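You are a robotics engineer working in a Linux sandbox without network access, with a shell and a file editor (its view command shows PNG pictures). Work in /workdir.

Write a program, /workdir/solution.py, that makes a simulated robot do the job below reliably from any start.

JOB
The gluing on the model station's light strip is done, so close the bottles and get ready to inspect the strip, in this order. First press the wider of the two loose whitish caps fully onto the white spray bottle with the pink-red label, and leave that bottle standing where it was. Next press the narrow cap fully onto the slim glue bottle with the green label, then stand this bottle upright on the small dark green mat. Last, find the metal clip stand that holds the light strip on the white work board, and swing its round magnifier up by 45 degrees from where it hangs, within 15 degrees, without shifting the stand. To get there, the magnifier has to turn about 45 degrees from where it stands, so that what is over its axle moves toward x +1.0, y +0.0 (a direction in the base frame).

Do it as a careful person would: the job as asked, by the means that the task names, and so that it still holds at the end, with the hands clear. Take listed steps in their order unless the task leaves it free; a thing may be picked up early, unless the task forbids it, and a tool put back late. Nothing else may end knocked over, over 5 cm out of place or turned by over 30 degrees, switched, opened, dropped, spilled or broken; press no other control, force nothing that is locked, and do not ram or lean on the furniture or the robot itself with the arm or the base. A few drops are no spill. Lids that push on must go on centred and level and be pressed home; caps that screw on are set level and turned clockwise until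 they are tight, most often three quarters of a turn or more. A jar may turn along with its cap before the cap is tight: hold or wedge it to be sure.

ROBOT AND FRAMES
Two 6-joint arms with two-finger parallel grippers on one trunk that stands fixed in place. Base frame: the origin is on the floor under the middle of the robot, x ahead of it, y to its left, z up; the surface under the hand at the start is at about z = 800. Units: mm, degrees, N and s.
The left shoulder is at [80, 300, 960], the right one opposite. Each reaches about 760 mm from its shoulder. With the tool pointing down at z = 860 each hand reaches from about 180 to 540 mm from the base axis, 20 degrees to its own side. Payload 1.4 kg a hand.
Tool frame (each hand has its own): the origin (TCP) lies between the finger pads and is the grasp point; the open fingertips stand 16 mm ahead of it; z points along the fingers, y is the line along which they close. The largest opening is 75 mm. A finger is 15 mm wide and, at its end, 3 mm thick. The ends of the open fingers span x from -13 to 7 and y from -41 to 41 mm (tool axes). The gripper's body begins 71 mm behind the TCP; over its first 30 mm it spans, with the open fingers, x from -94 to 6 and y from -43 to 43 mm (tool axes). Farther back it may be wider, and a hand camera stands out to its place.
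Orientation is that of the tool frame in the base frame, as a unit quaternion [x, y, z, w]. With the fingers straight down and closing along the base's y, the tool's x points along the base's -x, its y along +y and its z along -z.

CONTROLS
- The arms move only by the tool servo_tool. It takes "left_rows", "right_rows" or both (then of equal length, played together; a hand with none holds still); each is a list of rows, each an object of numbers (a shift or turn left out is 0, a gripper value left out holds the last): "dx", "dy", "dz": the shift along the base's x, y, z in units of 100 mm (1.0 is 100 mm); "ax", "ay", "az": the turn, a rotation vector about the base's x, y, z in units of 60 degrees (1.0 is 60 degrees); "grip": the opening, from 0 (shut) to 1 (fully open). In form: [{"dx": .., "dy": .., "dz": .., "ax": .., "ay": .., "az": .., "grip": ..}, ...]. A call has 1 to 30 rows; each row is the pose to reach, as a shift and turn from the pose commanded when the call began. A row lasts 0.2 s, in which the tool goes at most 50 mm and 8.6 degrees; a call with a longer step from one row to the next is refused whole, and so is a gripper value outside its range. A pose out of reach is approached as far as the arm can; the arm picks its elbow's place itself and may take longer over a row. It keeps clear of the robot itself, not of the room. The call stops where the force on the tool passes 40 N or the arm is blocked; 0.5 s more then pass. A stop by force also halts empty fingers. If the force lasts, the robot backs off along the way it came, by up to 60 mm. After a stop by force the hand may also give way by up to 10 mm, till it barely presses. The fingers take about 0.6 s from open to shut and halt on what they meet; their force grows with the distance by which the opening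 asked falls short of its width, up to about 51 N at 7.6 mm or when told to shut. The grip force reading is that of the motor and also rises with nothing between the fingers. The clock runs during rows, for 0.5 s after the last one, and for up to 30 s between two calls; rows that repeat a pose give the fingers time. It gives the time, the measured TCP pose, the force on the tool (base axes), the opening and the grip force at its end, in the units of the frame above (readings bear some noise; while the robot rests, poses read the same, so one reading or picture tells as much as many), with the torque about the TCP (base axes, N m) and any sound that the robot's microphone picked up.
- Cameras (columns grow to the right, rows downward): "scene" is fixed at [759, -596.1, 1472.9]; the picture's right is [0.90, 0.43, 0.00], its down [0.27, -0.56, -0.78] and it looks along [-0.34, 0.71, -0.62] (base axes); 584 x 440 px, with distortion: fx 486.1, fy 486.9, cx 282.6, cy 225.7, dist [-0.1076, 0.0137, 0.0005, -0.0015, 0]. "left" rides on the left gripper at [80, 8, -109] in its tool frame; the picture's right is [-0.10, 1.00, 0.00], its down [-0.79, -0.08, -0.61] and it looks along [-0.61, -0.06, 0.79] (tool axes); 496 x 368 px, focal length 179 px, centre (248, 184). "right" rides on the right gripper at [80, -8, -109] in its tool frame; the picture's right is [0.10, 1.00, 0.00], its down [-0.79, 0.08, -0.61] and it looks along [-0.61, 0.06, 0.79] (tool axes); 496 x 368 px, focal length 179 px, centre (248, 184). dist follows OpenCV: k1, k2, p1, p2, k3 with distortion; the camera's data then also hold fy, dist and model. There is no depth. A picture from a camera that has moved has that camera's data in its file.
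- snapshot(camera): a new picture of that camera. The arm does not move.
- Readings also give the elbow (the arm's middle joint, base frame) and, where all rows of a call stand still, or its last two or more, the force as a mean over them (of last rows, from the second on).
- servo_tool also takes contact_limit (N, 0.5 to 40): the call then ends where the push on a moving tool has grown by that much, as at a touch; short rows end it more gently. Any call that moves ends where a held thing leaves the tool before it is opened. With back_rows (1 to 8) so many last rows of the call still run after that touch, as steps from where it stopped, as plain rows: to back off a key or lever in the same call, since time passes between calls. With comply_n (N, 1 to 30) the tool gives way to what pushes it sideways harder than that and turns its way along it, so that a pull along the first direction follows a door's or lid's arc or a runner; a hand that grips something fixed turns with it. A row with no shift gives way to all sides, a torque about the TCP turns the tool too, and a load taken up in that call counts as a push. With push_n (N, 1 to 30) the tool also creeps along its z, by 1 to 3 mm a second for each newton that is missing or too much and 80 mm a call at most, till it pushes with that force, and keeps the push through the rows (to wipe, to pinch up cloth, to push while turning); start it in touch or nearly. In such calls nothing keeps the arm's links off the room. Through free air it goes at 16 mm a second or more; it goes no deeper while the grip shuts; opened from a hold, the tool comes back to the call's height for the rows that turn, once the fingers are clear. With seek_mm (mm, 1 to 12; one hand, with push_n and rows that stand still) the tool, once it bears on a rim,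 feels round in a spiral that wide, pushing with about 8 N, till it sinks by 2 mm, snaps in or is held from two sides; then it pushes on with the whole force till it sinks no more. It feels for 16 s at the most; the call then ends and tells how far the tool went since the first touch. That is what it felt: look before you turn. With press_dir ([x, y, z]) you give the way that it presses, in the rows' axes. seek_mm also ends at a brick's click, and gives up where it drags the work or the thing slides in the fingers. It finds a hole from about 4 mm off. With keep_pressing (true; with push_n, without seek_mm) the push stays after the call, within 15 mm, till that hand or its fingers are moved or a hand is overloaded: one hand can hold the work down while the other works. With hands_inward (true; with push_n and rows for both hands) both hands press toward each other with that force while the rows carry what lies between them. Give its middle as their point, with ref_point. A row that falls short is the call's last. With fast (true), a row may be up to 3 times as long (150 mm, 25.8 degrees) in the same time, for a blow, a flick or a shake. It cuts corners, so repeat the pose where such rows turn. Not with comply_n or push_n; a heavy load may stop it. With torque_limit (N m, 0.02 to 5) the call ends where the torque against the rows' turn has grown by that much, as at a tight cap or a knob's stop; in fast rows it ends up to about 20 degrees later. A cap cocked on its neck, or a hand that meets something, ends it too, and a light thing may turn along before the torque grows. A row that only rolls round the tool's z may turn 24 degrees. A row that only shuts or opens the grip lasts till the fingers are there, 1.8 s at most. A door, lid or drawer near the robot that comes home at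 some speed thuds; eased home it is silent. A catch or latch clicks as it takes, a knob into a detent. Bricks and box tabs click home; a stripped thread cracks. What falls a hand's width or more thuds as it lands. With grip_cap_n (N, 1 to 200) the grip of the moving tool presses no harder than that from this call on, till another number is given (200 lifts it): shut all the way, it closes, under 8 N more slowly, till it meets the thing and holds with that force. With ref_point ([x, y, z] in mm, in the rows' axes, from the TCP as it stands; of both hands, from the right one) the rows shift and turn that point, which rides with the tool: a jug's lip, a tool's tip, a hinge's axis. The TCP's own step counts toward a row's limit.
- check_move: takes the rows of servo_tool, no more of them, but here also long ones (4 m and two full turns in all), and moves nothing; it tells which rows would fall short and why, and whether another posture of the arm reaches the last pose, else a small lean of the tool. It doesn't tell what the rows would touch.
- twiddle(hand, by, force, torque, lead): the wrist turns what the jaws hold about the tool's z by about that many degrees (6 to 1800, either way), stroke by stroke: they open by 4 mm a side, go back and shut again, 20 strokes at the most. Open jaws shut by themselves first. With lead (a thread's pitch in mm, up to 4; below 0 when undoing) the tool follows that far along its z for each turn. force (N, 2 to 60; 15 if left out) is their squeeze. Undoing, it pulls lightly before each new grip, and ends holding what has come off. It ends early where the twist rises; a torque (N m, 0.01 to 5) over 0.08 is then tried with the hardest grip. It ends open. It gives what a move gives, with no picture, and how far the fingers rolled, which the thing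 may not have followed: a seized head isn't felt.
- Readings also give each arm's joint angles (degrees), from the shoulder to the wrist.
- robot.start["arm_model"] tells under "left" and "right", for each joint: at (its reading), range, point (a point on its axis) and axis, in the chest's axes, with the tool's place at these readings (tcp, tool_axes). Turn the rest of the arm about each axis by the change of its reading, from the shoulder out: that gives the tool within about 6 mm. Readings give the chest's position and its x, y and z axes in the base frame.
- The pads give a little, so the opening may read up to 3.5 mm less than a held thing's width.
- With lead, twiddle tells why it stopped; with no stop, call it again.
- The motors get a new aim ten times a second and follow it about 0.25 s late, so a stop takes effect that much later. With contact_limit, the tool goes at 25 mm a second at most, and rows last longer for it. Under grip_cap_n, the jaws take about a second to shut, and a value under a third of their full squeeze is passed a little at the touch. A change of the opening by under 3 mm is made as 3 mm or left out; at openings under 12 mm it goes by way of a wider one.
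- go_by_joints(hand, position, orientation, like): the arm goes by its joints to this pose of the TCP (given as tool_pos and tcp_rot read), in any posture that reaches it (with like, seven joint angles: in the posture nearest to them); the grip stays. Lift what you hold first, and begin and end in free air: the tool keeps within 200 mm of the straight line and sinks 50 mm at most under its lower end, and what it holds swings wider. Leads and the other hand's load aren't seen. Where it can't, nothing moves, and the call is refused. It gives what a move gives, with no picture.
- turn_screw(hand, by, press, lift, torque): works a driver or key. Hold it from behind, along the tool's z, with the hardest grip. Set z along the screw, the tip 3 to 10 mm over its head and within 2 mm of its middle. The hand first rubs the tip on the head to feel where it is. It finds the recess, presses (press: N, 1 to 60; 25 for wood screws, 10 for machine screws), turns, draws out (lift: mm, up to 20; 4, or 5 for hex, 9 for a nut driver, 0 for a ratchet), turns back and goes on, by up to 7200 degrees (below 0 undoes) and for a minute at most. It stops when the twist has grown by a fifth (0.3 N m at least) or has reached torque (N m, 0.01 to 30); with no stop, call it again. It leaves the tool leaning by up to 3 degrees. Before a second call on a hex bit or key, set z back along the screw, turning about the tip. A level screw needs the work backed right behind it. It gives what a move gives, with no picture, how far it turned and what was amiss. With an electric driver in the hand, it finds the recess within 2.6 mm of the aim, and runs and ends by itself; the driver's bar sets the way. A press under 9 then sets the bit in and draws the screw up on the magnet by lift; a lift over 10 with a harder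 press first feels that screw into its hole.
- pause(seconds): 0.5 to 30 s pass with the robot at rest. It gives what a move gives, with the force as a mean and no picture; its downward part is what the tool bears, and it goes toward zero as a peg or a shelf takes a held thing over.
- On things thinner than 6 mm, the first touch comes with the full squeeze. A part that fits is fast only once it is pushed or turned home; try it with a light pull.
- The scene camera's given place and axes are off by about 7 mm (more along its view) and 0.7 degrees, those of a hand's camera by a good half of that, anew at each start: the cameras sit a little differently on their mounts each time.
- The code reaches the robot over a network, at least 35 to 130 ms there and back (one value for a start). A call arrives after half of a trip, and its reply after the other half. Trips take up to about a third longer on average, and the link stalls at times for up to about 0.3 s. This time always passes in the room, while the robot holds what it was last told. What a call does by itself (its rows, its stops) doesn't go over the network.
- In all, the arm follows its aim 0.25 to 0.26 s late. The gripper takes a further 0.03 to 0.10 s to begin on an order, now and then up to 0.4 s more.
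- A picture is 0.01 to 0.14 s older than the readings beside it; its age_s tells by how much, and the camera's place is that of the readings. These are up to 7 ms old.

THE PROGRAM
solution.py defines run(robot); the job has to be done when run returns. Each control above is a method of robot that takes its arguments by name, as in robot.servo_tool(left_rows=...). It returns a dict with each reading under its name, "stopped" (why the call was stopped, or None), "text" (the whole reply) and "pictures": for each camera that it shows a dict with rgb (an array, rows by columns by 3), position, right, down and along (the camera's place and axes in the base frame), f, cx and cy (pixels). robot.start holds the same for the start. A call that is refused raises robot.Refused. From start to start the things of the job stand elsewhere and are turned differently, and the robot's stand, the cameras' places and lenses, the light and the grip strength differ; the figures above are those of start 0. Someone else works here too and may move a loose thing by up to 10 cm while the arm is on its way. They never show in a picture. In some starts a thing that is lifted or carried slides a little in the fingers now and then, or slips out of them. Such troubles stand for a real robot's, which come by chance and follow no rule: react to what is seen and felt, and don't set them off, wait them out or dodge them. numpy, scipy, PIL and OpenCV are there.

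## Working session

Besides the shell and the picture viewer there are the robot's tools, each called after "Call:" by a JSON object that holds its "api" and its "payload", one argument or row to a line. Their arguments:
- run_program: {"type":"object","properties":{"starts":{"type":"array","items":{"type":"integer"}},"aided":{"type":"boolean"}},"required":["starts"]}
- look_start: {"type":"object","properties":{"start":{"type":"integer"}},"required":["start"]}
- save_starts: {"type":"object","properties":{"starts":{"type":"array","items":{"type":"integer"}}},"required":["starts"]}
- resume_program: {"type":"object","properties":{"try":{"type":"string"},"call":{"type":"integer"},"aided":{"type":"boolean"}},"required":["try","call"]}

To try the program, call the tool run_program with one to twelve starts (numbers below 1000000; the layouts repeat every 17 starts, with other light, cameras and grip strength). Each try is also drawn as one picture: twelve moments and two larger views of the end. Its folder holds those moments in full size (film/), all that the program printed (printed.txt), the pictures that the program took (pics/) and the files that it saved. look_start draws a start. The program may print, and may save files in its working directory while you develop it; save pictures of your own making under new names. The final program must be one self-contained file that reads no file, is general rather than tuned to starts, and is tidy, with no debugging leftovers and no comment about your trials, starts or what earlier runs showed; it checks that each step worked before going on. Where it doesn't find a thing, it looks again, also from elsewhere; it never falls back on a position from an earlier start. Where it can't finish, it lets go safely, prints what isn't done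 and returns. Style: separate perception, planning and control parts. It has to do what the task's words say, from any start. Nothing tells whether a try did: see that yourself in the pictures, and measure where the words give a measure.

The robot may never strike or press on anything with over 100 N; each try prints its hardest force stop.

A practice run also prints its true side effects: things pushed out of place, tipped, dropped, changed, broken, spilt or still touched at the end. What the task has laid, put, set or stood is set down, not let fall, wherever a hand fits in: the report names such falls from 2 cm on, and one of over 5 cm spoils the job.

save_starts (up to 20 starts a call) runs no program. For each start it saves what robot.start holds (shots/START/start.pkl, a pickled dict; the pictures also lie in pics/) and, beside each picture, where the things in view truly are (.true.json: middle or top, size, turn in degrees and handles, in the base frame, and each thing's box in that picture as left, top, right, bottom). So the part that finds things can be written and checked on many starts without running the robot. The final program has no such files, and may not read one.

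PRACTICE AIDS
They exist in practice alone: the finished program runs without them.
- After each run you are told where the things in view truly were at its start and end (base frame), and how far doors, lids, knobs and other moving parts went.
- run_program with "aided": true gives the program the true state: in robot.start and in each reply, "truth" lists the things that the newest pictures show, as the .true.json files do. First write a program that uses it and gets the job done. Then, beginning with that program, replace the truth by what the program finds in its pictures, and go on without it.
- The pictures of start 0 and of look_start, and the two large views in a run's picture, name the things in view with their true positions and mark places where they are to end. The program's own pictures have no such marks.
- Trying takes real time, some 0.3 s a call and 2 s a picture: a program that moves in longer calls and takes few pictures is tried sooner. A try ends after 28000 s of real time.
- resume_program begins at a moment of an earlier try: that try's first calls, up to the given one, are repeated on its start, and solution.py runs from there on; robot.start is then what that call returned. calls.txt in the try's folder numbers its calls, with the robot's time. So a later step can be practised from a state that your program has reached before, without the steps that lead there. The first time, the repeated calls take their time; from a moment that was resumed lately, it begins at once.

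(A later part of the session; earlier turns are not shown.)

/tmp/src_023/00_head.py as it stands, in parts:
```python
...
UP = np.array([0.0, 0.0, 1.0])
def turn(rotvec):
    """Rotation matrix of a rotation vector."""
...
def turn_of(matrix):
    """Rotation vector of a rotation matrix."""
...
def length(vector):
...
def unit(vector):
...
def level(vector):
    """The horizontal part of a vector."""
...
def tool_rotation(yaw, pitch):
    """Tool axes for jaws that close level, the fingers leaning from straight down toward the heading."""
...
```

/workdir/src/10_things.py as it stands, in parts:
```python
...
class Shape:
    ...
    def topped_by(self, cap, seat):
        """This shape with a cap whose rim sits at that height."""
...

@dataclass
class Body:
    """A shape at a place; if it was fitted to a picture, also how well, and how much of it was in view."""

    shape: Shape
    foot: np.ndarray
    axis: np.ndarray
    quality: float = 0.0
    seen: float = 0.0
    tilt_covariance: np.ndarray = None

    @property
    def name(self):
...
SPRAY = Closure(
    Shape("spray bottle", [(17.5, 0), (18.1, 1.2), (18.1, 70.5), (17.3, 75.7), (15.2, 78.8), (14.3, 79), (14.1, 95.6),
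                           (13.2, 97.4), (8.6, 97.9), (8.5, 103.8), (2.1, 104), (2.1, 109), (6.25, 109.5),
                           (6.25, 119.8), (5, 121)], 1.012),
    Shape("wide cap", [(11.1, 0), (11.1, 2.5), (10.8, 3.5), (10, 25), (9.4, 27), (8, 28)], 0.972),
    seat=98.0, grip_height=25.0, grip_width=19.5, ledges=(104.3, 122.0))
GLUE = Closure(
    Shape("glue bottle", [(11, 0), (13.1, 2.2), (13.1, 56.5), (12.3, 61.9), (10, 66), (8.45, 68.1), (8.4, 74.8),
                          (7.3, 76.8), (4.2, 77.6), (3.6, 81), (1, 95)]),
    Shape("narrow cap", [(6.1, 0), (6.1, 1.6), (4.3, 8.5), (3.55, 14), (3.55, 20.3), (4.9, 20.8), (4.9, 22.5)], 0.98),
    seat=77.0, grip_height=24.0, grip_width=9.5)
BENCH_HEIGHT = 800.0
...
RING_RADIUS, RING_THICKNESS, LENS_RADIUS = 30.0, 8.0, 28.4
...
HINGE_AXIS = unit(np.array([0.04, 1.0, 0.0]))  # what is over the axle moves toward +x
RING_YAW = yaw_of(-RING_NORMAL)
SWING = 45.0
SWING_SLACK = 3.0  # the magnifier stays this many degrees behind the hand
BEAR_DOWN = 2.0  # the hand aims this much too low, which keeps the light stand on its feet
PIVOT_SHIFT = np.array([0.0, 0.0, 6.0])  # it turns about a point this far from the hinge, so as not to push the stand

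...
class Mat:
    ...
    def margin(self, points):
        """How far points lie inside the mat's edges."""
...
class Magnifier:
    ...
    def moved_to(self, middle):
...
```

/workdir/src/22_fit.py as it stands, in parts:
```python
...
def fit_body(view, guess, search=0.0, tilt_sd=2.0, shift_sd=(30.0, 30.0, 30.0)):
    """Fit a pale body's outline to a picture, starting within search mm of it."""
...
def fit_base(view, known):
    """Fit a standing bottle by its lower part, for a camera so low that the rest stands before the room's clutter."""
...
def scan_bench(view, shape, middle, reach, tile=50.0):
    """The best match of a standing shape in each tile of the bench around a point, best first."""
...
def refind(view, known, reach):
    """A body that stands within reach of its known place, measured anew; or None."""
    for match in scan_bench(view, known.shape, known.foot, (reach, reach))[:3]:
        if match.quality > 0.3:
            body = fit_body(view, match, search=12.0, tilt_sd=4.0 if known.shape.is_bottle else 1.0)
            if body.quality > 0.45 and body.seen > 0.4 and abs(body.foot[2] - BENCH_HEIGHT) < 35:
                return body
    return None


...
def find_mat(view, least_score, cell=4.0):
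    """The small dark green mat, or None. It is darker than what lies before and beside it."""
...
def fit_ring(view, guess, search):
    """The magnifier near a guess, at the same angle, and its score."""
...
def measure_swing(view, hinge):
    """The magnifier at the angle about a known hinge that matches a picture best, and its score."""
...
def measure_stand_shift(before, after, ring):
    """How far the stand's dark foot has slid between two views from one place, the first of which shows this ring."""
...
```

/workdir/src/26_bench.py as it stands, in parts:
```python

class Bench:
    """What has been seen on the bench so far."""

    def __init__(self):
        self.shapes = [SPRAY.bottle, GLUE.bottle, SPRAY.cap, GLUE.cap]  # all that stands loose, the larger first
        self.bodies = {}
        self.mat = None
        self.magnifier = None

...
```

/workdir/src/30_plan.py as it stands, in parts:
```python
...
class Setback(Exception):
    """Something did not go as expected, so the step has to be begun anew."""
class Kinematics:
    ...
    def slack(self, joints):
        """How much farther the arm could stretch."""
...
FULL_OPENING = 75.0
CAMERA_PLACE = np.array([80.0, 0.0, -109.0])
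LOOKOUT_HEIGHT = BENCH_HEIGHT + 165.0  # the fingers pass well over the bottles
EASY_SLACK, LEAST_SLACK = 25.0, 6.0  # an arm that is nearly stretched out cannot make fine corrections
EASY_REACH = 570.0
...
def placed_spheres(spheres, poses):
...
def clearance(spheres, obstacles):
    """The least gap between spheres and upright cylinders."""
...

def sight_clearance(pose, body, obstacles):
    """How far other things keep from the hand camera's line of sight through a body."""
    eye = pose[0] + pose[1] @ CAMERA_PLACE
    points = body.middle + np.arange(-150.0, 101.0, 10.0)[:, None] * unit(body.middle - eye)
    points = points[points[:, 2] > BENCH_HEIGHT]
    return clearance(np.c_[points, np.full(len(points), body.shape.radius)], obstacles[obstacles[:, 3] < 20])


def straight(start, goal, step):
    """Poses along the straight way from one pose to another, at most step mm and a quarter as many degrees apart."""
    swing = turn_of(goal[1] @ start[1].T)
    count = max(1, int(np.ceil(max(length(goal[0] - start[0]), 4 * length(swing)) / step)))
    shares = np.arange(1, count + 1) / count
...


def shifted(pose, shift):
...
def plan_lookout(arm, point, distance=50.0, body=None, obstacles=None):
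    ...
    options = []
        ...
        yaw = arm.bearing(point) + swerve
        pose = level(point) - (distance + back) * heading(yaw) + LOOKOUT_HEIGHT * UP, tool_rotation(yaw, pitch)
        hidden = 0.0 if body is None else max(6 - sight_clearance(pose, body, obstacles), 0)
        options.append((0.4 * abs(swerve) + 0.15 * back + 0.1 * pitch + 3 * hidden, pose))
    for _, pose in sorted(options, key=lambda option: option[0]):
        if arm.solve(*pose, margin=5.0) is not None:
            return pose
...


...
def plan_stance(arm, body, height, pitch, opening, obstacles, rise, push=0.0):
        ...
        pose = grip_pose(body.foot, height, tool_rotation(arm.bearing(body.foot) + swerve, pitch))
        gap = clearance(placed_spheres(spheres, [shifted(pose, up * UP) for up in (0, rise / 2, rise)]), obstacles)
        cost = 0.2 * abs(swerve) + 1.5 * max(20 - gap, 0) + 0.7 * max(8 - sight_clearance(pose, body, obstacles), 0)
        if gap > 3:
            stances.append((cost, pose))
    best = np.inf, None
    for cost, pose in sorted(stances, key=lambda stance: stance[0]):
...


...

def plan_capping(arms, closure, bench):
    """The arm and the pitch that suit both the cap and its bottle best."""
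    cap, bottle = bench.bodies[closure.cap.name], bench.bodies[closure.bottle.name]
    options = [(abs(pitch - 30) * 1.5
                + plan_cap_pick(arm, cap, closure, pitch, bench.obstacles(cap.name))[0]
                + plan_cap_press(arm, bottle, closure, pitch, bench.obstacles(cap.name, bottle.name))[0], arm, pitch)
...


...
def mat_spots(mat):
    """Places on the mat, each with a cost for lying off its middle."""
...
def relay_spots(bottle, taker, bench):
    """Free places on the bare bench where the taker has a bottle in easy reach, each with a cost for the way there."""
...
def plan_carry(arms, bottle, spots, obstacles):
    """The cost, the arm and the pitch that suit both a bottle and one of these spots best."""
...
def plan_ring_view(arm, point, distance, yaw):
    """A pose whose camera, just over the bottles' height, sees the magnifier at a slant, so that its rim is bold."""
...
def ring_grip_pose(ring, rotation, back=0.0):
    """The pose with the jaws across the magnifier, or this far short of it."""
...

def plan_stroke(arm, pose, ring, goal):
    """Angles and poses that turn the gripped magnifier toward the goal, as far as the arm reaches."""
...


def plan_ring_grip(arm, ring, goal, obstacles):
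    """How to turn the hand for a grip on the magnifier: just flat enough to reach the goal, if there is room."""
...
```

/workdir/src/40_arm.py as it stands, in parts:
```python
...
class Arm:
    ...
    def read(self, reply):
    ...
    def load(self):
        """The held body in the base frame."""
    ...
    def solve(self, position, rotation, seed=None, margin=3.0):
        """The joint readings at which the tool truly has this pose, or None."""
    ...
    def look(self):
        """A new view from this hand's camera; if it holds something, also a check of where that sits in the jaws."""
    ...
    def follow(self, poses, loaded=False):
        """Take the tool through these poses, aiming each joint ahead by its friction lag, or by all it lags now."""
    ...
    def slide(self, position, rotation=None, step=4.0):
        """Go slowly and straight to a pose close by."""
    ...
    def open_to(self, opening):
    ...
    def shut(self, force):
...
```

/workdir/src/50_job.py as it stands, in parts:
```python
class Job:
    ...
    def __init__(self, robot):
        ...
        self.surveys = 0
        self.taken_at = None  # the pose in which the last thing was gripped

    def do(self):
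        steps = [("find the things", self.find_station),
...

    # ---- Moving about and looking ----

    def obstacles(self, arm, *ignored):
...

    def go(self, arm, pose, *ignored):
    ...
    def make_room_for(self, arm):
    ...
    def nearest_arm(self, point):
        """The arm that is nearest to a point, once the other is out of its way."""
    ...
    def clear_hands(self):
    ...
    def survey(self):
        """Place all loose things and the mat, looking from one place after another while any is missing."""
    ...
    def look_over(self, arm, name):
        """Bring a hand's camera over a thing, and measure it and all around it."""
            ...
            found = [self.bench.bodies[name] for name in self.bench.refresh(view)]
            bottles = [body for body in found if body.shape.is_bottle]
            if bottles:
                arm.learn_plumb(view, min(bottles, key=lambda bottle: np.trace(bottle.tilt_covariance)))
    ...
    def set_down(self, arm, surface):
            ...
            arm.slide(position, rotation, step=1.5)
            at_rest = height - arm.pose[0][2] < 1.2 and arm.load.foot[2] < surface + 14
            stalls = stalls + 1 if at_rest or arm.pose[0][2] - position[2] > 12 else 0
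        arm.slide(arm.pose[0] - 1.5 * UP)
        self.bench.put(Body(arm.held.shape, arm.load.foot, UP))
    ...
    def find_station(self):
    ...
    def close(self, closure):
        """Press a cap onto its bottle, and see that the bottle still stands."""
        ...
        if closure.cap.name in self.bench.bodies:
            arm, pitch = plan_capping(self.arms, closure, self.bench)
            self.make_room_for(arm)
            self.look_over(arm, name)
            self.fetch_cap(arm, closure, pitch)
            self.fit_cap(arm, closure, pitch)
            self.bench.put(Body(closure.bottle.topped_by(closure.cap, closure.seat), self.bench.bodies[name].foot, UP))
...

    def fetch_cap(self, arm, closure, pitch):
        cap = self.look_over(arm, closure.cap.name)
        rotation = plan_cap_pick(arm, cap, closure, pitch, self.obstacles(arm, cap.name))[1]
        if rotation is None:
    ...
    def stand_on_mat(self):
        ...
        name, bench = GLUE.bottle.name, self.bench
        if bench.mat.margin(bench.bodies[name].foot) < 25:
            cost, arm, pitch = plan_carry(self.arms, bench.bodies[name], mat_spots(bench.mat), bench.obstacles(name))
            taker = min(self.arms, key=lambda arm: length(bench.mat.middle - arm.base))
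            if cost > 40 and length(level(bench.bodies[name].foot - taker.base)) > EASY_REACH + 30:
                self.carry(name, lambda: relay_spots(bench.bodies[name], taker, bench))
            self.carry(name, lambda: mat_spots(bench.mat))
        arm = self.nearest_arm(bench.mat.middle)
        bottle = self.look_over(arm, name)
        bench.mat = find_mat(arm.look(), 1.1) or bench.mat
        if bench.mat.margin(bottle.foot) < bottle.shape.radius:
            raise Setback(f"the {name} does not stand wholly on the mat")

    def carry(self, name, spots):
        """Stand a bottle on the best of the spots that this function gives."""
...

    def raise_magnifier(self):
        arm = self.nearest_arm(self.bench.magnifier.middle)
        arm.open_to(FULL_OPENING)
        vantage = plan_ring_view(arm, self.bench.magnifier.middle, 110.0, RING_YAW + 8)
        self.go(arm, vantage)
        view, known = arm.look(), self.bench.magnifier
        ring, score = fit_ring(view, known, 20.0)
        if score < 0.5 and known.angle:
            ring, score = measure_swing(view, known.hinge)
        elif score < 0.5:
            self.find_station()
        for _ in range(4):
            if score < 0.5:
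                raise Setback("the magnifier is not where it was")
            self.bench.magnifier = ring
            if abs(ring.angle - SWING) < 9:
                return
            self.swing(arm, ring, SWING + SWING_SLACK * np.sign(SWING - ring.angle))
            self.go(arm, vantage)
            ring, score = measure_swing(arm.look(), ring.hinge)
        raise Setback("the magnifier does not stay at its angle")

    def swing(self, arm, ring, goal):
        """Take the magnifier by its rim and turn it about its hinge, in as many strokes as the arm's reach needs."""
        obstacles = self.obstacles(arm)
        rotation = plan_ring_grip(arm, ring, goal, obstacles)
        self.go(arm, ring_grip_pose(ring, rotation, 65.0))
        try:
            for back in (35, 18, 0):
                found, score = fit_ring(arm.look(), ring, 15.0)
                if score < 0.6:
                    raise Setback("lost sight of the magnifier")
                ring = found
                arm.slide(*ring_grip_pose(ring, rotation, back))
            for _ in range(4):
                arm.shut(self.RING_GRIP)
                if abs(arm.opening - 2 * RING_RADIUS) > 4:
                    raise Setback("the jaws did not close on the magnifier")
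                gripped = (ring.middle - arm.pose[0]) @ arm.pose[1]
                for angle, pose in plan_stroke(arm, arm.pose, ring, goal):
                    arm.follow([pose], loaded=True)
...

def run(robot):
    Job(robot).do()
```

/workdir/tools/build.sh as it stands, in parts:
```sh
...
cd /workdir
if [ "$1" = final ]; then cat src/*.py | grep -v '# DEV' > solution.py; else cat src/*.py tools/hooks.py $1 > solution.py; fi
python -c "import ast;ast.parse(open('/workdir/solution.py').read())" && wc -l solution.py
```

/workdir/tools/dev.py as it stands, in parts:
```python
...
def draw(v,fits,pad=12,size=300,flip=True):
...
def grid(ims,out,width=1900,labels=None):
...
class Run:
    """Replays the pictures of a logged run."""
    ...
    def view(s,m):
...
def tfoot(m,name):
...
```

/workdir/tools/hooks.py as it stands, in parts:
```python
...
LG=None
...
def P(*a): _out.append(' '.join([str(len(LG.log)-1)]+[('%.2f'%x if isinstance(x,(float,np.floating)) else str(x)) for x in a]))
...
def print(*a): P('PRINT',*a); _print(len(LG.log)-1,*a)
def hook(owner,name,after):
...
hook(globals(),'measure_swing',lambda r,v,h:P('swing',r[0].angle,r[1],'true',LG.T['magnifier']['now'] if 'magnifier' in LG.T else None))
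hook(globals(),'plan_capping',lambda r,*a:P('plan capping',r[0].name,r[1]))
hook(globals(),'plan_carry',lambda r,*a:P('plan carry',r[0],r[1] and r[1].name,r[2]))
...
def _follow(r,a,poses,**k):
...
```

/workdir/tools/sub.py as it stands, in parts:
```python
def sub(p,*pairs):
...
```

```bash
cd /workdir && cat tools/dev.py tools/t27.py tools/t15.py tools/e10.py tools/e11.py tools/t35.py; ls runs | tail -30; cat /tmp/p2.py | head -12
```

```text
import sys,glob,pickle,json,os,time; sys.path.insert(0,'/workdir/tools')
for f in sorted(glob.glob('/workdir/src/*.py')): exec(compile(open(f).read(),f,'exec'))
from show import pics, sheet
from PIL import Image
np.set_printoptions(precision=2,suppress=True,linewidth=200)
NAMES={'spray bottle':'glue activator bottle','glue bottle':'instant glue bottle','wide cap':'spray cap','narrow cap':'glue cap'}
def start(s): return pickle.load(open(f'/workdir/shots/{s}/start.pkl','rb'))
def truth(s):
    T={}
    for c in ['scene','left','right']:
        for t in json.load(open(f'/workdir/shots/{s}/pics/000_{c}.true.json'))['things']: T.setdefault(t['name'],t)
    return T
def draw(v,fits,pad=12,size=300,flip=True):
    uv=np.vstack([f.uv for f in fits]); H,W=v.colour.shape[:2]
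    x0,y0=np.clip(uv.min(0)-pad,0,[W-10,H-10]).astype(int); x1,y1=np.clip(uv.max(0)+pad,10,[W,H]).astype(int)
    S=size/max(y1-y0,x1-x0)
    im=cv2.resize(np.clip(v.colour[y0:y1,x0:x1]*1.15,0,255).astype(np.uint8),None,fx=S,fy=S,interpolation=cv2.INTER_CUBIC)
    for f in fits:
        for p,w,s in zip(f.uv,f.w,v.sees(f.uv)):
            cv2.circle(im,tuple(np.round(((np.clip(p,-999,999)-[x0,y0]+.5)*S-.5)*16).astype(int).tolist()),12,(0,255,0) if w>0.3 else (0,0,255) if not s else (255,0,0),-1,cv2.LINE_AA,4)
    return np.ascontiguousarray(im[::-1,::-1] if flip and v.dist is None else im)
def grid(ims,out,width=1900,labels=None):
    rows=[[]];x=0
    for k,i in enumerate(ims):
        i=np.ascontiguousarray(i)
        if labels: cv2.putText(i,str(labels[k]),(2,12),0,0.4,(255,255,255),1,cv2.LINE_AA)
        if x+i.shape[1]>width and rows[-1]: rows.append([]);x=0
        rows[-1].append(i);x+=i.shape[1]+3
    R=[]
    for r in rows:
        h=max(i.shape[0] for i in r); R.append(np.hstack([np.pad(i,((0,h-i.shape[0]+3),(0,3),(0,0))) for i in r]))
    w=max(r.shape[1] for r in R)
    Image.fromarray(np.vstack([np.pad(r,((0,0),(0,w-r.shape[1]),(0,0))) for r in R])).save(out)
class Run:
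    """Replays the pictures of a logged run."""
    def __init__(s,run):
        d=glob.glob(f'/workdir/runs/{run}*')[0]; s.name=os.path.basename(d)
        s.log=pickle.load(open(d+'/log.pkl','rb')); s.views=pickle.load(open(d+'/views.pkl','rb'))
    def view(s,m):
        if isinstance(m,int): m=next(x for x in s.views if x['call']==m)
        v=View(s.log[m['call']][1]['pictures'][m['arm']]); v.position,v.rotation=m['position'],m['rotation']
        v.hidden=np.unpackbits(m['hidden'])[:v.hidden.size].reshape(v.hidden.shape); v.meta=m; return v
    def rgb(s,call):
        (c,p),=s.log[call][1]['pictures'].items(); return p['rgb'] if c=='scene' else np.ascontiguousarray(p['rgb'][::-1,::-1])
    def sheet(s,calls,out='/workdir/view/a.png',scale=1.0,width=1900):
        grid([cv2.resize(s.rgb(c),None,fx=scale,fy=scale,interpolation=cv2.INTER_CUBIC) for c in calls],out,width,[s.log[c][0][:60] for c in calls])
def tfoot(m,name):
    t=m['T'].get(NAMES[name]); return None if t is None else np.array([*t['centre'][:2],t['foot_top_z'][0]])
from dev import *
class R:
    def __init__(s,S): s.start=S
def job(s):
    S=start(s);T=truth(s); r=R(S); J=Job(r); b=J.bench
    for sh in list(b.shapes): b.put(Body(sh,np.r_[T[NAMES[sh.name]]['centre'][:2],800.],UP))
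    b.mat=Mat(np.r_[T['small craft mat']['centre'][:2],804.],heading(90),heading(0)); b.magnifier=Magnifier(np.array(T['magnifier']['pivot']))
    return J,T
if __name__=='__main__':
  for s in range(17):
    J,T=job(s); b=J.bench
    g=b.bodies['glue bottle'].foot; m=b.mat.middle
    print(s,' '.join(f"{n[:6]}{x.foot[:2].round().astype(int)}" for n,x in b.bodies.items()),'mat',m[:2],T['small craft mat'].get('yaw'),'| glue dist',[int(length(level(g-a.base))) for a in J.arms],'mat dist',[int(length(level(m-a.base))) for a in J.arms], 'chest',start(s)['chest position'])
from t27 import *
for s in range(17):
    t=time.time(); J,T=job(s); b=J.bench
    o=f'{s:2d} '
    for c in (SPRAY,GLUE):
        a,p=plan_capping(J.arms,c,b); cap=b.bodies[c.cap.name]; bo=b.bodies[c.bottle.name]
        c1,r1=plan_cap_pick(a,cap,c,p,b.obstacles(cap.name)); c2,r2=plan_cap_press(a,bo,c,p,b.obstacles(cap.name,bo.name))
        lo=plan_lookout(a,cap.foot,50,cap,b.obstacles(cap.name))
        o+='| %s %d lo %.0f pick %.0f sw %.0f press %.0f sw %.0f'%(a.name[0],p,yaw_of(lo[1][:,2])-a.bearing(cap.foot),c1,yaw_of(r1[:,2])-a.bearing(cap.foot),c2,yaw_of(r2[:,2])-a.bearing(bo.foot))
        b.take(cap.name); b.put(Body(c.bottle.topped_by(c.cap,c.seat),bo.foot,UP))
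    bo=b.bodies['glue bottle']; ob=b.obstacles(bo.name)
    def rep(spots):
        c,a,p=plan_carry(J.arms,bo,spots,ob)
        if a is None: return c,'| none',None
        c1,r1=plan_bottle_grip(a,bo,p,ob); c2,f,r2=plan_spot(a,bo.shape,p,spots,ob)
        sl=[a.kinematics.slack(a.solve(*grip_pose(x,48,r))) for x,r in((bo.foot,r1),(f,r2))]
        return c,'| %.0f %s %d grip %.0f spot %.0f %s slack %.0f %.0f'%(c,a.name[0],p,c1,c2,(f-b.mat.middle)[:2],*sl),f
    c,x,f=rep(mat_spots(b.mat)); o+=x
    if c>40:
        taker=min(J.arms,key=lambda a:length(b.mat.middle-a.base)); c,x,f=rep(relay_spots(bo,taker,b)); o+='\n      relay'+x
        if f is not None: bo=Body(bo.shape,f,UP); o+=rep(mat_spots(b.mat))[1]
    print(o,'%.1fs'%(time.time()-t))

def do(self):
    for arm in self.arms: arm.slide(level(arm.pose[0]) + LOOKOUT_HEIGHT * UP, tool_rotation(0, 10), step=20.0)
    self.find_station(); self.raise_magnifier()
Job.do=do

def peek(arm,ring,tag):
    v=arm.look(); true=LG.T['magnifier']; r=Magnifier(ring.hinge,true['now']).moved_to(ring.middle)
    f,s=fit_ring.__closure__[1].cell_contents(v,r,15.0) if False else fit_ring(v,r,15.0)
    P('PEEK',tag,'pitch %.0f slack %.0f'%(angle_between(arm.pose[1][:,2],-UP),arm.kinematics.slack(arm.joints)),'ang',true['now'],'err',f.middle-true['centre'],'score',s,'in tool',(f.middle-arm.pose[0])@arm.pose[1])
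    return f
def swing(self, arm, ring, goal):
    obstacles = self.obstacles(arm)
    rotation = plan_ring_grip(arm, ring, goal, obstacles)
    self.go(arm, ring_grip_pose(ring, rotation, 65.0))
    ring=peek(arm,ring,'b65'); arm.slide(*ring_grip_pose(ring, rotation, 35)); ring=peek(arm,ring,'b35')
    for a in (8,16,24,32,0):
        pose=ring_grip_pose(ring, turn(HINGE_AXIS*a)@rotation, 35)
        j=arm.solve(*pose)
        if j is None or arm.kinematics.slack(j)<8: continue
        arm.slide(*pose); peek(arm,ring,'rehearse %d'%a)
    for back in (18,0):
        arm.slide(*ring_grip_pose(ring, rotation, back)); ring=peek(arm,ring,'b%d'%back)
    for _ in range(4):
        arm.shut(self.RING_GRIP)
        peek(arm,ring,'shut')
        gripped = (ring.middle - arm.pose[0]) @ arm.pose[1]
        for angle, pose in plan_stroke(arm, arm.pose, ring, goal):
            arm.follow([pose], loaded=True)
            ring = Magnifier(ring.hinge, angle)
        ring = ring.moved_to(arm.pose[0] + arm.pose[1] @ gripped)
        peek(arm,ring,'end')
        arm.open_to(FULL_OPENING)
        peek(arm,ring,'released')
        if abs(goal - ring.angle) < 5:
            break
        arm.slide(*ring_grip_pose(ring, plan_ring_grip(arm, ring, goal, obstacles)), step=6.0)
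        peek(arm,ring,'regrip')
    arm.slide(*ring_grip_pose(ring, turn(10 * -arm.pose[1][:, 1]) @ arm.pose[1], 65.0), step=8.0)
    peek(arm,ring,'back')
Job.swing=swing
def do(self):
    for arm in self.arms: arm.slide(level(arm.pose[0]) + LOOKOUT_HEIGHT * UP, tool_rotation(0, 10), step=20.0)
    self.find_station(); self.look_over(self.nearest_arm(np.array([400,300,800])),'glue bottle'); self.raise_magnifier()
Job.do=do
import sys; sys.path.insert(0,'/workdir/tools')
from dev import *
E_=[]
for d in sorted(glob.glob('/workdir/runs/02[2345]*')):
    r=Run(os.path.basename(d)); ms=[m for m in r.views if 'raise_magnifier' in m['tag'] and 'swing' not in m['tag'] or m['tag'].endswith('raise_magnifier/look')]
    if len(ms)<2: continue
    a,b=ms[0],ms[-1]; va,vb=r.view(a),r.view(b); ta,tb=a['T']['helping-hands stand'],b['T']['helping-hands stand']
    r0,s0=fit_ring(va,Magnifier(np.array(a['T']['magnifier']['pivot'])),35.0)
    t=time.time(); sh,s=measure_stand_shift(va,vb,r0); tr=np.array(tb['centre'])-ta['centre']; E_.append(sh-tr)
    print(r.name[1:],'%.2f'%s,sh[:2],'true',tr[:2],tb['yaw']-ta['yaw'],'err',(sh-tr)[:2],'%.1fs'%(time.time()-t))
print(np.mean(E_,0),np.std(E_,0))
021_start17
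021_start5
022_start12
022_start17
022_start4
022_start5
023_start19
023_start20
023_start23
023_start24
023_start26
023_start27
023_start29
023_start30
023_start31
023_start32
023_start33
023_start35
024_start20
024_start23
024_start24
024_start27
024_start33
024_start36
024_start38
024_start41
024_start43
024_start44
025_start20
025_start41
import sys; sys.path.insert(0,'/workdir/tools')
from sub import sub
def cut(p,a,b,new=''):
    p='/workdir/src/'+p; s=open(p).read(); i=s.index(a); j=s.index(b,i) if b else len(s); open(p,'w').write(s[:i]+new+s[j:])
sub('40_arm.py',
'''        self.sounds = []
''','''        self.held_width = 0.0
        self.sounds = []
''',
'''        self.aim, self.aim_known = self.joints, True
        view =''','''        self.aim, self.aim_known = self.joints, True
        self.entry = self.aim  # the aim with which the last travel ended
```

```bash
cd /workdir && cat > tools/t40.py <<'EOF'
from dev import *
ims=[];lab=[]
for d in sorted(glob.glob('/workdir/runs/02[34]*')):
    r=Run(os.path.basename(d))
    ms=[m for m in r.views if m['tag'].split(' ')[1] in('stand_on_mat/look_over/look',)]
    for m in ms[:1]:
        v=r.view(m); b=m['bodies']['glue bottle']; sh=GLUE.bottle.topped_by(GLUE.cap,GLUE.seat)
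        k=Body(sh,b['foot'],UP); t=m['T']['instant glue bottle']
        f=fit_body(v,k,search=12.0,tilt_sd=4.0); g=fit_base(v,k)
        sc=scan_bench(v,sh,k.foot,(25,25))[0]
        print(r.name,'tilt',t.get('tilt'),'scan %.2f'%sc.quality,'full q %.2f seen %.2f'%(f.quality,f.seen),f.foot-tfoot(m,'glue bottle'),'| base q %.2f seen %.2f'%(g.quality,g.seen),g.foot-tfoot(m,'glue bottle'))
        ims+= [draw(v,[f],size=200,pad=25)]; lab+=[r.name[4:]]
grid(ims,'/workdir/view/a.png',labels=lab,width=1500)
EOF
cd tools && python t40.py
```

```text
023_start19 tilt 0 scan 0.83 full q 0.71 seen 1.00 [ 5.42 -1.43  6.84] | base q 0.57 seen 0.33 [ 18.34  17.6  -21.85]
023_start20 tilt 0 scan 0.76 full q 0.59 seen 1.00 [ 4.07  1.36 -4.53] | base q 0.65 seen 0.59 [ 29.62  20.36 -35.44]
023_start23 tilt 0 scan 0.71 full q 0.67 seen 1.00 [ 8.01  1.72 -4.09] | base q 0.68 seen 0.44 [12.41  5.67 -9.41]
023_start24 tilt 0 scan 0.82 full q 0.75 seen 1.00 [-5.99  9.85 10.15] | base q 0.41 seen 0.29 [ 0.83 21.78 -7.76]
023_start26 tilt 0 scan 0.91 full q 0.77 seen 1.00 [-0.05 -6.47  4.53] | base q 0.65 seen 0.37 [-2.1  -9.84  9.56]
023_start29 tilt 0 scan 0.92 full q 0.78 seen 1.00 [-14.73   3.58   0.31] | base q 0.80 seen 0.38 [-18.05   5.18   5.3 ]
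023_start30 tilt 0 scan 0.91 full q 0.70 seen 1.00 [-9.53 -3.19  1.33] | base q 0.68 seen 0.42 [  0.14  -5.1  -12.16]
023_start31 tilt 0 scan 0.87 full q 0.75 seen 1.00 [6.01 9.24 3.24] | base q 0.64 seen 0.34 [ 17.61  25.76 -22.42]
023_start32 tilt 0 scan 0.85 full q 0.60 seen 1.00 [-2.24 -1.31 -6.1 ] | base q 0.62 seen 0.42 [  6.02   8.35 -22.23]
023_start33 tilt 0 scan 0.82 full q 0.65 seen 1.00 [ 5.73  8.81 -3.22] | base q 0.69 seen 0.36 [ 13.88  17.67 -13.99]
023_start35 tilt 0 scan 0.86 full q 0.77 seen 1.00 [-14.89   9.72   0.06] | base q 0.87 seen 0.38 [-16.38   9.99   2.05]
024_start20 tilt 0 scan 0.50 full q 0.58 seen 1.00 [-2.07 -4.45  2.72] | base q 0.75 seen 0.41 [-2.22 -4.28  2.17]
024_start23 tilt 0 scan 0.68 full q 0.66 seen 1.00 [-0.99 -7.08  2.56] | base q 0.77 seen 0.39 [-1.   -7.15  2.23]
024_start24 tilt 0 scan 0.48 full q 0.40 seen 1.00 [-3.58 -4.98 -3.94] | base q 0.71 seen 0.50 [-11.07  -8.35   3.27]
024_start27 tilt 0 scan 0.62 full q 0.56 seen 1.00 [-1.53  4.73  7.38] | base q 0.50 seen 0.30 [3.3  7.32 0.05]
024_start33 tilt 0 scan 0.57 full q 0.63 seen 1.00 [ 4.4  -1.09  3.14] | base q 0.80 seen 0.40 [ 4.28 -0.98  2.41]
024_start36 tilt 0 scan 0.68 full q 0.64 seen 1.00 [ 0.42 -6.71  1.28] | base q 0.85 seen 0.42 [ 3.35 -5.62 -3.49]
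024_start38 tilt 90 scan 0.19 full q 0.16 seen 1.00 [-16.57 -40.08  21.48] | base q 0.24 seen 0.45 [-16.16 -39.79  20.7 ]
024_start41 tilt 0 scan 0.45 full q 0.39 seen 1.00 [ 12.2   -8.29 -10.61] | base q 0.61 seen 0.45 [ -0.17 -13.8    3.15]
024_start44 tilt 0 scan 0.51 full q 0.51 seen 1.00 [-7.56 -2.17  7.08] | base q 0.76 seen 0.49 [-4.08 -0.29  1.58]
```

View /workdir/view/a.png

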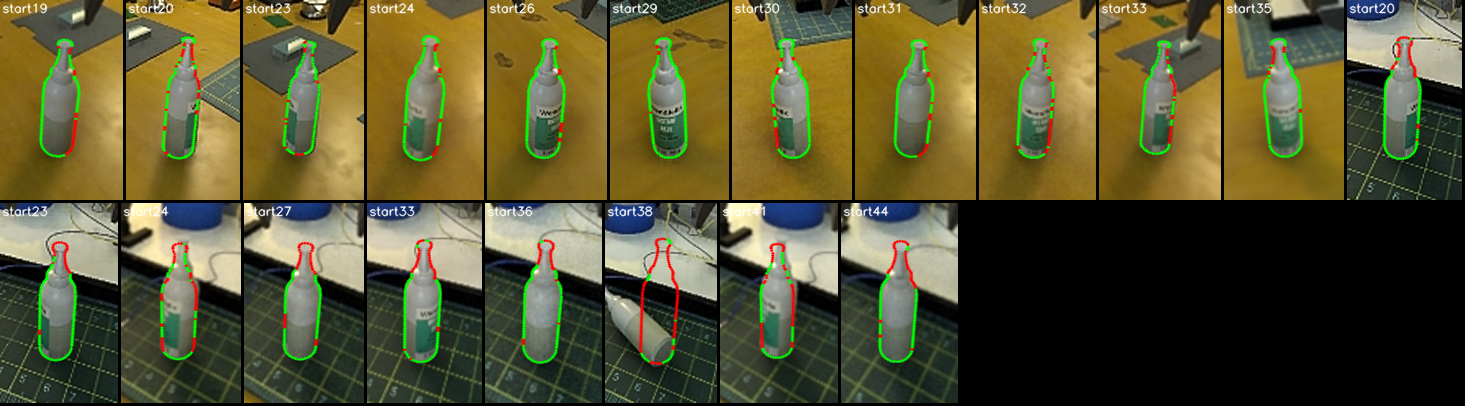

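```bash
cd /workdir && cp -r src /tmp/src_024 && cat >> tools/sub.py <<'EOF'
def cut(p,a,b,new=''):
    p='/workdir/src/'+p; s=open(p).read(); i=s.index(a); j=s.index(b,i) if b else len(s); open(p,'w').write(s[:i]+new+s[j:])
EOF
cat > /tmp/p10.py <<'EOF'
import sys; sys.path.insert(0,'/workdir/tools')
from sub import sub,cut
sub('10_things.py','PIVOT_SHIFT = np.array([0.0, 0.0, 6.0])','PIVOT_SHIFT = np.array([0.0, 0.0, 8.0])')
sub('22_fit.py','''            if body.quality > 0.45 and body.seen > 0.4 and abs(body.foot[2] - BENCH_HEIGHT) < 35:
                return body
''','''            clear = body.quality > 0.45 or (body.quality > 0.3 and known.shape.is_bottle
                                            and fit_base(view, body).quality > 0.5)
            if clear and body.seen > 0.4 and abs(body.foot[2] - BENCH_HEIGHT) < 35:
                return body
''')
cut('30_plan.py','def sight_clearance','def straight','''def sight_cost(pose, body, obstacles):
    """A cost for the loose things that come near the hand camera's line of sight through a body, or hide it."""
    eye, radius = pose[0] + pose[1] @ CAMERA_PLACE, body.shape.radius
    points = body.middle + np.arange(-150.0, 101.0, 5.0)[:, None] * unit(body.middle - eye)
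    points = points[points[:, 2] > BENCH_HEIGHT]
    sight, loose = np.c_[points, np.full(len(points), radius)], obstacles[obstacles[:, 3] < 20]
    hidden = max(-clearance(sight, loose[loose[:, 2] > BENCH_HEIGHT + 45]) / radius, 0)
    return 0.7 * max(8 - clearance(sight, loose), 0) + 80 * hidden ** 2


''')
sub('30_plan.py','''        hidden = 0.0 if body is None else max(6 - sight_clearance(pose, body, obstacles), 0)
        options.append((0.4 * abs(swerve) + 0.15 * back + 0.1 * pitch + 3 * hidden, pose))
''','''        hidden = 0.0 if body is None else 3 * sight_cost(pose, body, obstacles)
        options.append((0.4 * abs(swerve) + 0.15 * back + 0.1 * pitch + hidden + failure_cost(arm, pose), pose))
''','''        gap = clearance(placed_spheres(spheres, [shifted(pose, up * UP) for up in (0, rise / 2, rise)]), obstacles)
        cost = 0.2 * abs(swerve) + 1.5 * max(20 - gap, 0) + 0.7 * max(8 - sight_clearance(pose, body, obstacles), 0)
        if gap > 3:
            stances.append((cost, pose))
''','''        poses = [shifted(pose, up * UP) for up in (0, rise / 2, rise)]
        gap = clearance(placed_spheres(spheres, poses), obstacles)
        if gap > 3:
            hidden = max(sight_cost(pose, body, obstacles) for pose in poses[::2])
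            stances.append((0.2 * abs(swerve) + 1.5 * max(20 - gap, 0) + hidden + failure_cost(arm, pose), pose))
''','''def straight(start''','''def failure_cost(arm, pose):
    """A cost for being like a pose in which this hand has had a setback."""
    return sum(20.0 for position, rotation in arm.failed_poses
               if length(position - pose[0]) < 60 and abs(turn_of(rotation @ pose[1].T)[2]) < 18)


def straight(start''',
'''def plan_capping(arms, closure, bench):
    """The arm and the pitch that suit both the cap and its bottle best."""''',
'''def plan_capping(arms, closure, bench, favoured=None):
    """The arm and the pitch that suit both the cap and its bottle best."""''',
'''    options = [(abs(pitch - 30) * 1.5
''','''    options = [(abs(pitch - 30) * 1.5 - 25 * (arm is favoured)
''')
cut('30_plan.py','def plan_stroke','def plan_ring_grip','''def plan_stroke(arm, pose, ring, goal, drag=0.0 * UP):
    """Angles and poses that turn the gripped magnifier toward the goal and drag its stand, while the arm has slack."""
    stroke, pivot = [], ring.hinge + PIVOT_SHIFT
    count = 1 + int(max(abs(goal - ring.angle) / 4, length(drag) / 2.5))
    for index, angle in enumerate(np.linspace(ring.angle, goal, count + 1)[1:], 1):
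        swung = turn(HINGE_AXIS * (angle - ring.angle))
        shift = min(2.5 * index, length(drag)) * unit(drag) - BEAR_DOWN * min(index / 3, 1) * UP
        turned = pivot + swung @ (pose[0] - pivot) + shift, swung @ pose[1]
        joints = arm.solve(*turned, margin=7.0)
        if joints is None or index > 2 and arm.kinematics.slack(joints) < STROKE_SLACK:
            break
        stroke.append((angle, turned))
    return stroke


''')
sub('30_plan.py','EASY_SLACK, LEAST_SLACK = 25.0, 6.0  # an arm that is nearly stretched out cannot make fine corrections','EASY_SLACK, STROKE_SLACK, LEAST_SLACK = 25.0, 18.0, 6.0  # an arm that is nearly stretched out does not move true')
sub('40_arm.py','''        self.sounds = []
''','''        self.sounds, self.failed_poses = [], []
''')
cut('50_job.py','    def do(self):','    # ---- Moving about','''    def do(self):
        steps = [("find the things", self.find_station, self.start_over),
                 ("cap the spray bottle", lambda: self.close(SPRAY), self.start_over),
                 ("cap the glue bottle", lambda: self.close(GLUE), self.start_over),
                 ("stand the glue bottle on the mat", self.stand_on_mat, self.start_over),
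                 ("swing the magnifier up", self.raise_magnifier, self.clear_hands)]
        for arm in self.arms:
            arm.slide(level(arm.pose[0]) + LOOKOUT_HEIGHT * UP, tool_rotation(0, 10), step=20.0)
        for index, step in enumerate(steps):
            if not self.attempt(*step):
                print("Not done:", "; ".join(name for name, _, _ in steps[index:]))
                break
        else:
            print("All done.")
        self.attempt("clear the hands", self.clear_hands, self.clear_hands)

    def attempt(self, name, step, recover):
        """Try a step a few times, recovering after each setback. Tells whether it worked."""
        for count in range(self.ATTEMPTS):
            try:
                if count:
                    recover()
                step()
                return True
            except (Setback, ValueError) as setback:
                print(f"While trying to {name}: {setback}.")
                for arm in self.arms:
                    arm.failed_poses.append(arm.pose)
        return False

    def start_over(self):
        self.clear_hands()
        self.survey()

''')
sub('50_job.py','''            bottles = [body for body in found if body.shape.is_bottle]
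''','''            bottles = [body for body in found if body.shape.is_bottle and body.quality > 0.45]
''','''            at_rest = height - arm.pose[0][2] < 1.2 and arm.load.foot[2] < surface + 14
            stalls = stalls + 1 if at_rest or arm.pose[0][2] - position[2] > 12 else 0
''','''            progress, lag = height - arm.pose[0][2], arm.pose[0][2] - position[2]
            stalls = stalls + 1 if progress < 1.5 and lag > 4.5 or lag > 12 else 0
''','''            arm, pitch = plan_capping(self.arms, closure, self.bench)
            self.make_room_for(arm)
            self.look_over(arm, name)
            self.fetch_cap(arm, closure, pitch)
''','''            arm, pitch = self.choose_arm(closure)
            self.fetch_cap(arm, closure, pitch)
''','''    def fetch_cap(self, arm, closure, pitch):
        cap = self.look_over(arm, closure.cap.name)
''','''    def choose_arm(self, closure):
        """The arm and the pitch for putting a cap on, as planned after that arm has looked the cap and bottle over."""
        arm, pitch = plan_capping(self.arms, closure, self.bench)
        for _ in range(3):
            self.make_room_for(arm)
            for shape in (closure.bottle, closure.cap):
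                self.look_over(arm, shape.name)
            looker, (arm, pitch) = arm, plan_capping(self.arms, closure, self.bench, favoured=arm)
            if arm is looker:
                return arm, pitch
        raise Setback(f"neither hand has the {closure.cap.name} in good reach")

    def fetch_cap(self, arm, closure, pitch):
        cap = self.bench.bodies[closure.cap.name]
''','''        if bench.mat.margin(bench.bodies[name].foot) < 25:
            cost, arm, pitch = plan_carry(self.arms, bench.bodies[name], mat_spots(bench.mat), bench.obstacles(name))
            taker = min(self.arms, key=lambda arm: length(bench.mat.middle - arm.base))
            if cost > 40 and length(level(bench.bodies[name].foot - taker.base)) > EASY_REACH + 30:
                self.carry(name, lambda: relay_spots(bench.bodies[name], taker, bench))
            self.carry(name, lambda: mat_spots(bench.mat))
        arm = self.nearest_arm(bench.mat.middle)
        bottle = self.look_over(arm, name)
        bench.mat = find_mat(arm.look(), 1.1) or bench.mat
        if bench.mat.margin(bottle.foot) < bottle.shape.radius:
            raise Setback(f"the {name} does not stand wholly on the mat")
''','''        if self.stands_on_mat(name):
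            return
        taker = min(self.arms, key=lambda arm: length(bench.mat.middle - arm.base))
        if (length(level(bench.bodies[name].foot - taker.base)) > EASY_REACH + 30
                and plan_carry(self.arms, bench.bodies[name], mat_spots(bench.mat), bench.obstacles(name))[0] > 40):
            self.carry(name, lambda: relay_spots(bench.bodies[name], taker, bench))
        self.carry(name, lambda: mat_spots(bench.mat))
        if not self.stands_on_mat(name):
            raise Setback(f"the {name} does not stand wholly on the mat")

    def stands_on_mat(self, name):
        bench = self.bench
        if bench.mat.margin(bench.bodies[name].foot) < -15:
            return False
        arm = self.nearest_arm(bench.mat.middle)
        bottle = self.look_over(arm, name)
        bench.mat = find_mat(arm.look(), 1.1) or bench.mat
        return bench.mat.margin(bottle.foot) > bottle.shape.radius + 3
''','''        self.taken_at = None  # the pose in which the last thing was gripped
''','''        self.taken_at = None  # the pose in which the last thing was gripped
        self.vantage = None
''')
cut('50_job.py','    def raise_magnifier','def run(robot)','''    def raise_magnifier(self):
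        """Swing the magnifier up stroke by stroke, checking its angle and its stand's place after each."""
        arm = self.nearest_arm(self.bench.magnifier.middle)
        arm.open_to(FULL_OPENING)
        ring, shift = self.inspect_magnifier(arm) if self.vantage else (self.take_vantage(arm), np.zeros(3))
        for tolerance in (6, 6, 6, 7, 8, 10, 12):
            self.swing(arm, ring, SWING + SWING_SLACK * np.clip((SWING - ring.angle) / 6, -1, 1), -shift)
            ring, shift = self.inspect_magnifier(arm)
            if abs(ring.angle - SWING) < tolerance and length(shift) < tolerance + 2:
                return
        raise Setback("the magnifier does not stay at its angle with its stand in place")

    def take_vantage(self, arm):
        """Note how the untouched magnifier and its stand look from one pose. Returns the magnifier."""
        for _ in range(2):
            pose = plan_ring_view(arm, self.bench.magnifier.middle, 110.0, RING_YAW + 8)
            self.go(arm, pose)
            view = arm.look()
            ring, score = fit_ring(view, self.bench.magnifier, 25.0)
            if score > 0.42:
                self.bench.magnifier, self.vantage = ring, Vantage(pose, view, ring, np.zeros(3))
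                return ring
            self.find_station()
        raise Setback("the magnifier is not where it was")

    def inspect_magnifier(self, arm):
        """The magnifier as it now looks from the vantage, and how far its stand has slid."""
        self.go(arm, self.vantage.pose)
        view = arm.look()
        shift, likeness = measure_stand_shift(self.vantage.view, view, self.vantage.ring)
        ring, score = measure_swing(view, self.vantage.ring.hinge + shift)
        if likeness < 0.5 or score < 0.42:
            raise Setback("the magnifier's stand is not where it was")
        self.bench.magnifier = ring
        return ring, shift

    def swing(self, arm, seen, goal, drag):
        """Take the magnifier by its rim and turn it about its hinge, as far toward the goal as one stroke goes."""
        ring = Magnifier(seen.hinge + self.vantage.parallax, seen.angle)
        rotation = plan_ring_grip(arm, ring, goal, self.obstacles(arm))
        self.go(arm, ring_grip_pose(ring, rotation, 65.0))
        try:
            for back in (35, 18, 0):
                found, score = fit_ring(arm.look(), ring, 8.0 if self.vantage.parallax.any() else 15.0)
                if score > 0.55:
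                    ring = found
                elif not self.vantage.parallax.any():
                    raise Setback("lost sight of the magnifier")
                arm.slide(*ring_grip_pose(ring, rotation, back))
            self.vantage.parallax = ring.hinge - seen.hinge
            arm.shut(self.RING_GRIP)
            if abs(arm.opening - 2 * RING_RADIUS) > 4:
                raise Setback("the jaws did not close on the magnifier")
            gripped = (ring.middle - arm.pose[0]) @ arm.pose[1]
            for angle, pose in plan_stroke(arm, arm.pose, ring, goal, drag):
                arm.follow([pose], loaded=True)
                ring = Magnifier(ring.hinge, angle).moved_to(arm.pose[0] + arm.pose[1] @ gripped)
        finally:
            self.bench.magnifier = ring
            arm.open_to(FULL_OPENING)
            arm.slide(*ring_grip_pose(ring, turn(10 * -arm.pose[1][:, 1]) @ arm.pose[1], 65.0), step=8.0)


''')
sub('26_bench.py','''class Bench:''','''@dataclass
class Vantage:
    """A pose from which the magnifier is watched, and what it showed before the first touch."""

    pose: tuple
    view: View
    ring: Magnifier
    parallax: np.ndarray  # how far from its place as seen from here the hand finds the magnifier


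class Bench:''')
sub('tools/hooks.py',"hook(globals(),'plan_capping',lambda r,*a:","hook(globals(),'measure_stand_shift',lambda r,*a:P('STAND',r[0],r[1],'true',np.array(LG.T['helping-hands stand']['centre'])-_follow.c if hasattr(_follow,'c') else None))\nhook(globals(),'plan_stroke',lambda r,a,p,ring,goal,*d:d and P('STROKE',ring.angle,goal,'to',r[-1][0] if r else None,'drag',d[0],'slack',a.kinematics.slack(a.joints)))\nhook(globals(),'plan_capping',lambda r,*a,**k:")
EOF
python /tmp/p10.py && bash tools/build.sh && cd tools && python t15.py
```

```text
1800 solution.py
 0 | r 30 lo 0 pick 1 sw 0 press 0 sw 0| l 30 lo 0 pick 0 sw 0 press 0 sw -0| 14 r 50 grip 5 spot 4 [0. 0.] slack 91 33 3.8s
 1 | r 30 lo 0 pick 0 sw 0 press 0 sw -0| l 30 lo -0 pick 0 sw -0 press 0 sw 0| 4 l 45 grip 0 spot 4 [0. 0.] slack 226 38 1.8s
 2 | r 30 lo -0 pick 0 sw -0 press 0 sw 0| l 30 lo 0 pick 22 sw 48 press 0 sw 0| 4 r 45 grip 3 spot 1 [0. 0.] slack 90 142 1.3s
 3 | r 30 lo 0 pick 0 sw 0 press 0 sw 0| l 30 lo 0 pick 0 sw 0 press 2 sw 0| 12 r 50 grip 4 spot 3 [0. 0.] slack 32 68 4.2s
 4 | r 30 lo 0 pick 0 sw 0 press 0 sw 0| l 30 lo 0 pick 5 sw -24 press 1 sw 0| 11 r 45 grip 8 spot 3 [0. 0.] slack 66 49 3.7s
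 5 | r 30 lo 0 pick 0 sw 0 press 1 sw 0| l 30 lo 0 pick 0 sw 0 press 6 sw 24| 4 r 45 grip 1 spot 3 [0. 0.] slack 172 79 1.4s
 6 | r 30 lo 0 pick 5 sw 24 press 0 sw 0| l 30 lo -0 pick 0 sw -0 press 0 sw -0| 11 r 50 grip 4 spot 2 [0. 0.] slack 33 116 3.1s
 7 | l 35 lo 0 pick 3 sw -0 press 1 sw 0| l 30 lo 0 pick 7 sw -36 press 0 sw 0| 12 r 50 grip 3 spot 4 [0. 0.] slack 77 33 3.9s
 8 | r 30 lo -0 pick 10 sw 48 press 0 sw 0| l 30 lo 0 pick 0 sw 0 press 0 sw 0| 2 r 45 grip 1 spot 2 [0. 0.] slack 181 124 1.0s
 9 | r 30 lo 0 pick 0 sw 0 press 0 sw 0| r 40 lo 0 pick 32 sw 24 press 3 sw 0| 6 r 45 grip 3 spot 3 [0. 0.] slack 72 79 2.1s
10 | r 30 lo -0 pick 0 sw -0 press 1 sw 0| l 30 lo 0 pick 17 sw 84 press 0 sw 0| 5 r 45 grip 3 spot 2 [0. 0.] slack 73 124 1.3s
11 | r 30 lo 0 pick 0 sw 0 press 0 sw 0| l 30 lo 0 pick 0 sw 0 press 0 sw 0| 5 r 45 grip 2 spot 4 [0. 0.] slack 132 34 3.1s
12 | r 30 lo 0 pick 23 sw 0 press 0 sw 0| l 30 lo 0 pick 7 sw -36 press 0 sw 0| 3 l 45 grip 0 spot 3 [0. 0.] slack 359 79 1.3s
13 | r 30 lo 0 pick 0 sw 0 press 1 sw 0| l 30 lo 0 pick 32 sw 72 press 0 sw -0| 4 l 45 grip 0 spot 4 [0. 0.] slack 270 38 1.6s
14 | r 30 lo 0 pick 0 sw 0 press 0 sw -0| l 30 lo 0 pick 19 sw -36 press 0 sw 0| 6 r 45 grip 1 spot 5 [0. 0.] slack 150 93 2.4s
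15 | r 30 lo 0 pick 0 sw 0 press 0 sw -0| l 30 lo 0 pick 14 sw -72 press 0 sw 0| 7 r 45 grip 3 spot 4 [0. 0.] slack 67 34 3.1s
16 | r 30 lo 0 pick 0 sw 0 press 0 sw -0| l 30 lo 0 pick 0 sw 0 press 1 sw 0| 18 r 55 grip 5 spot 3 [0. 0.] slack 30 87 4.2s
```

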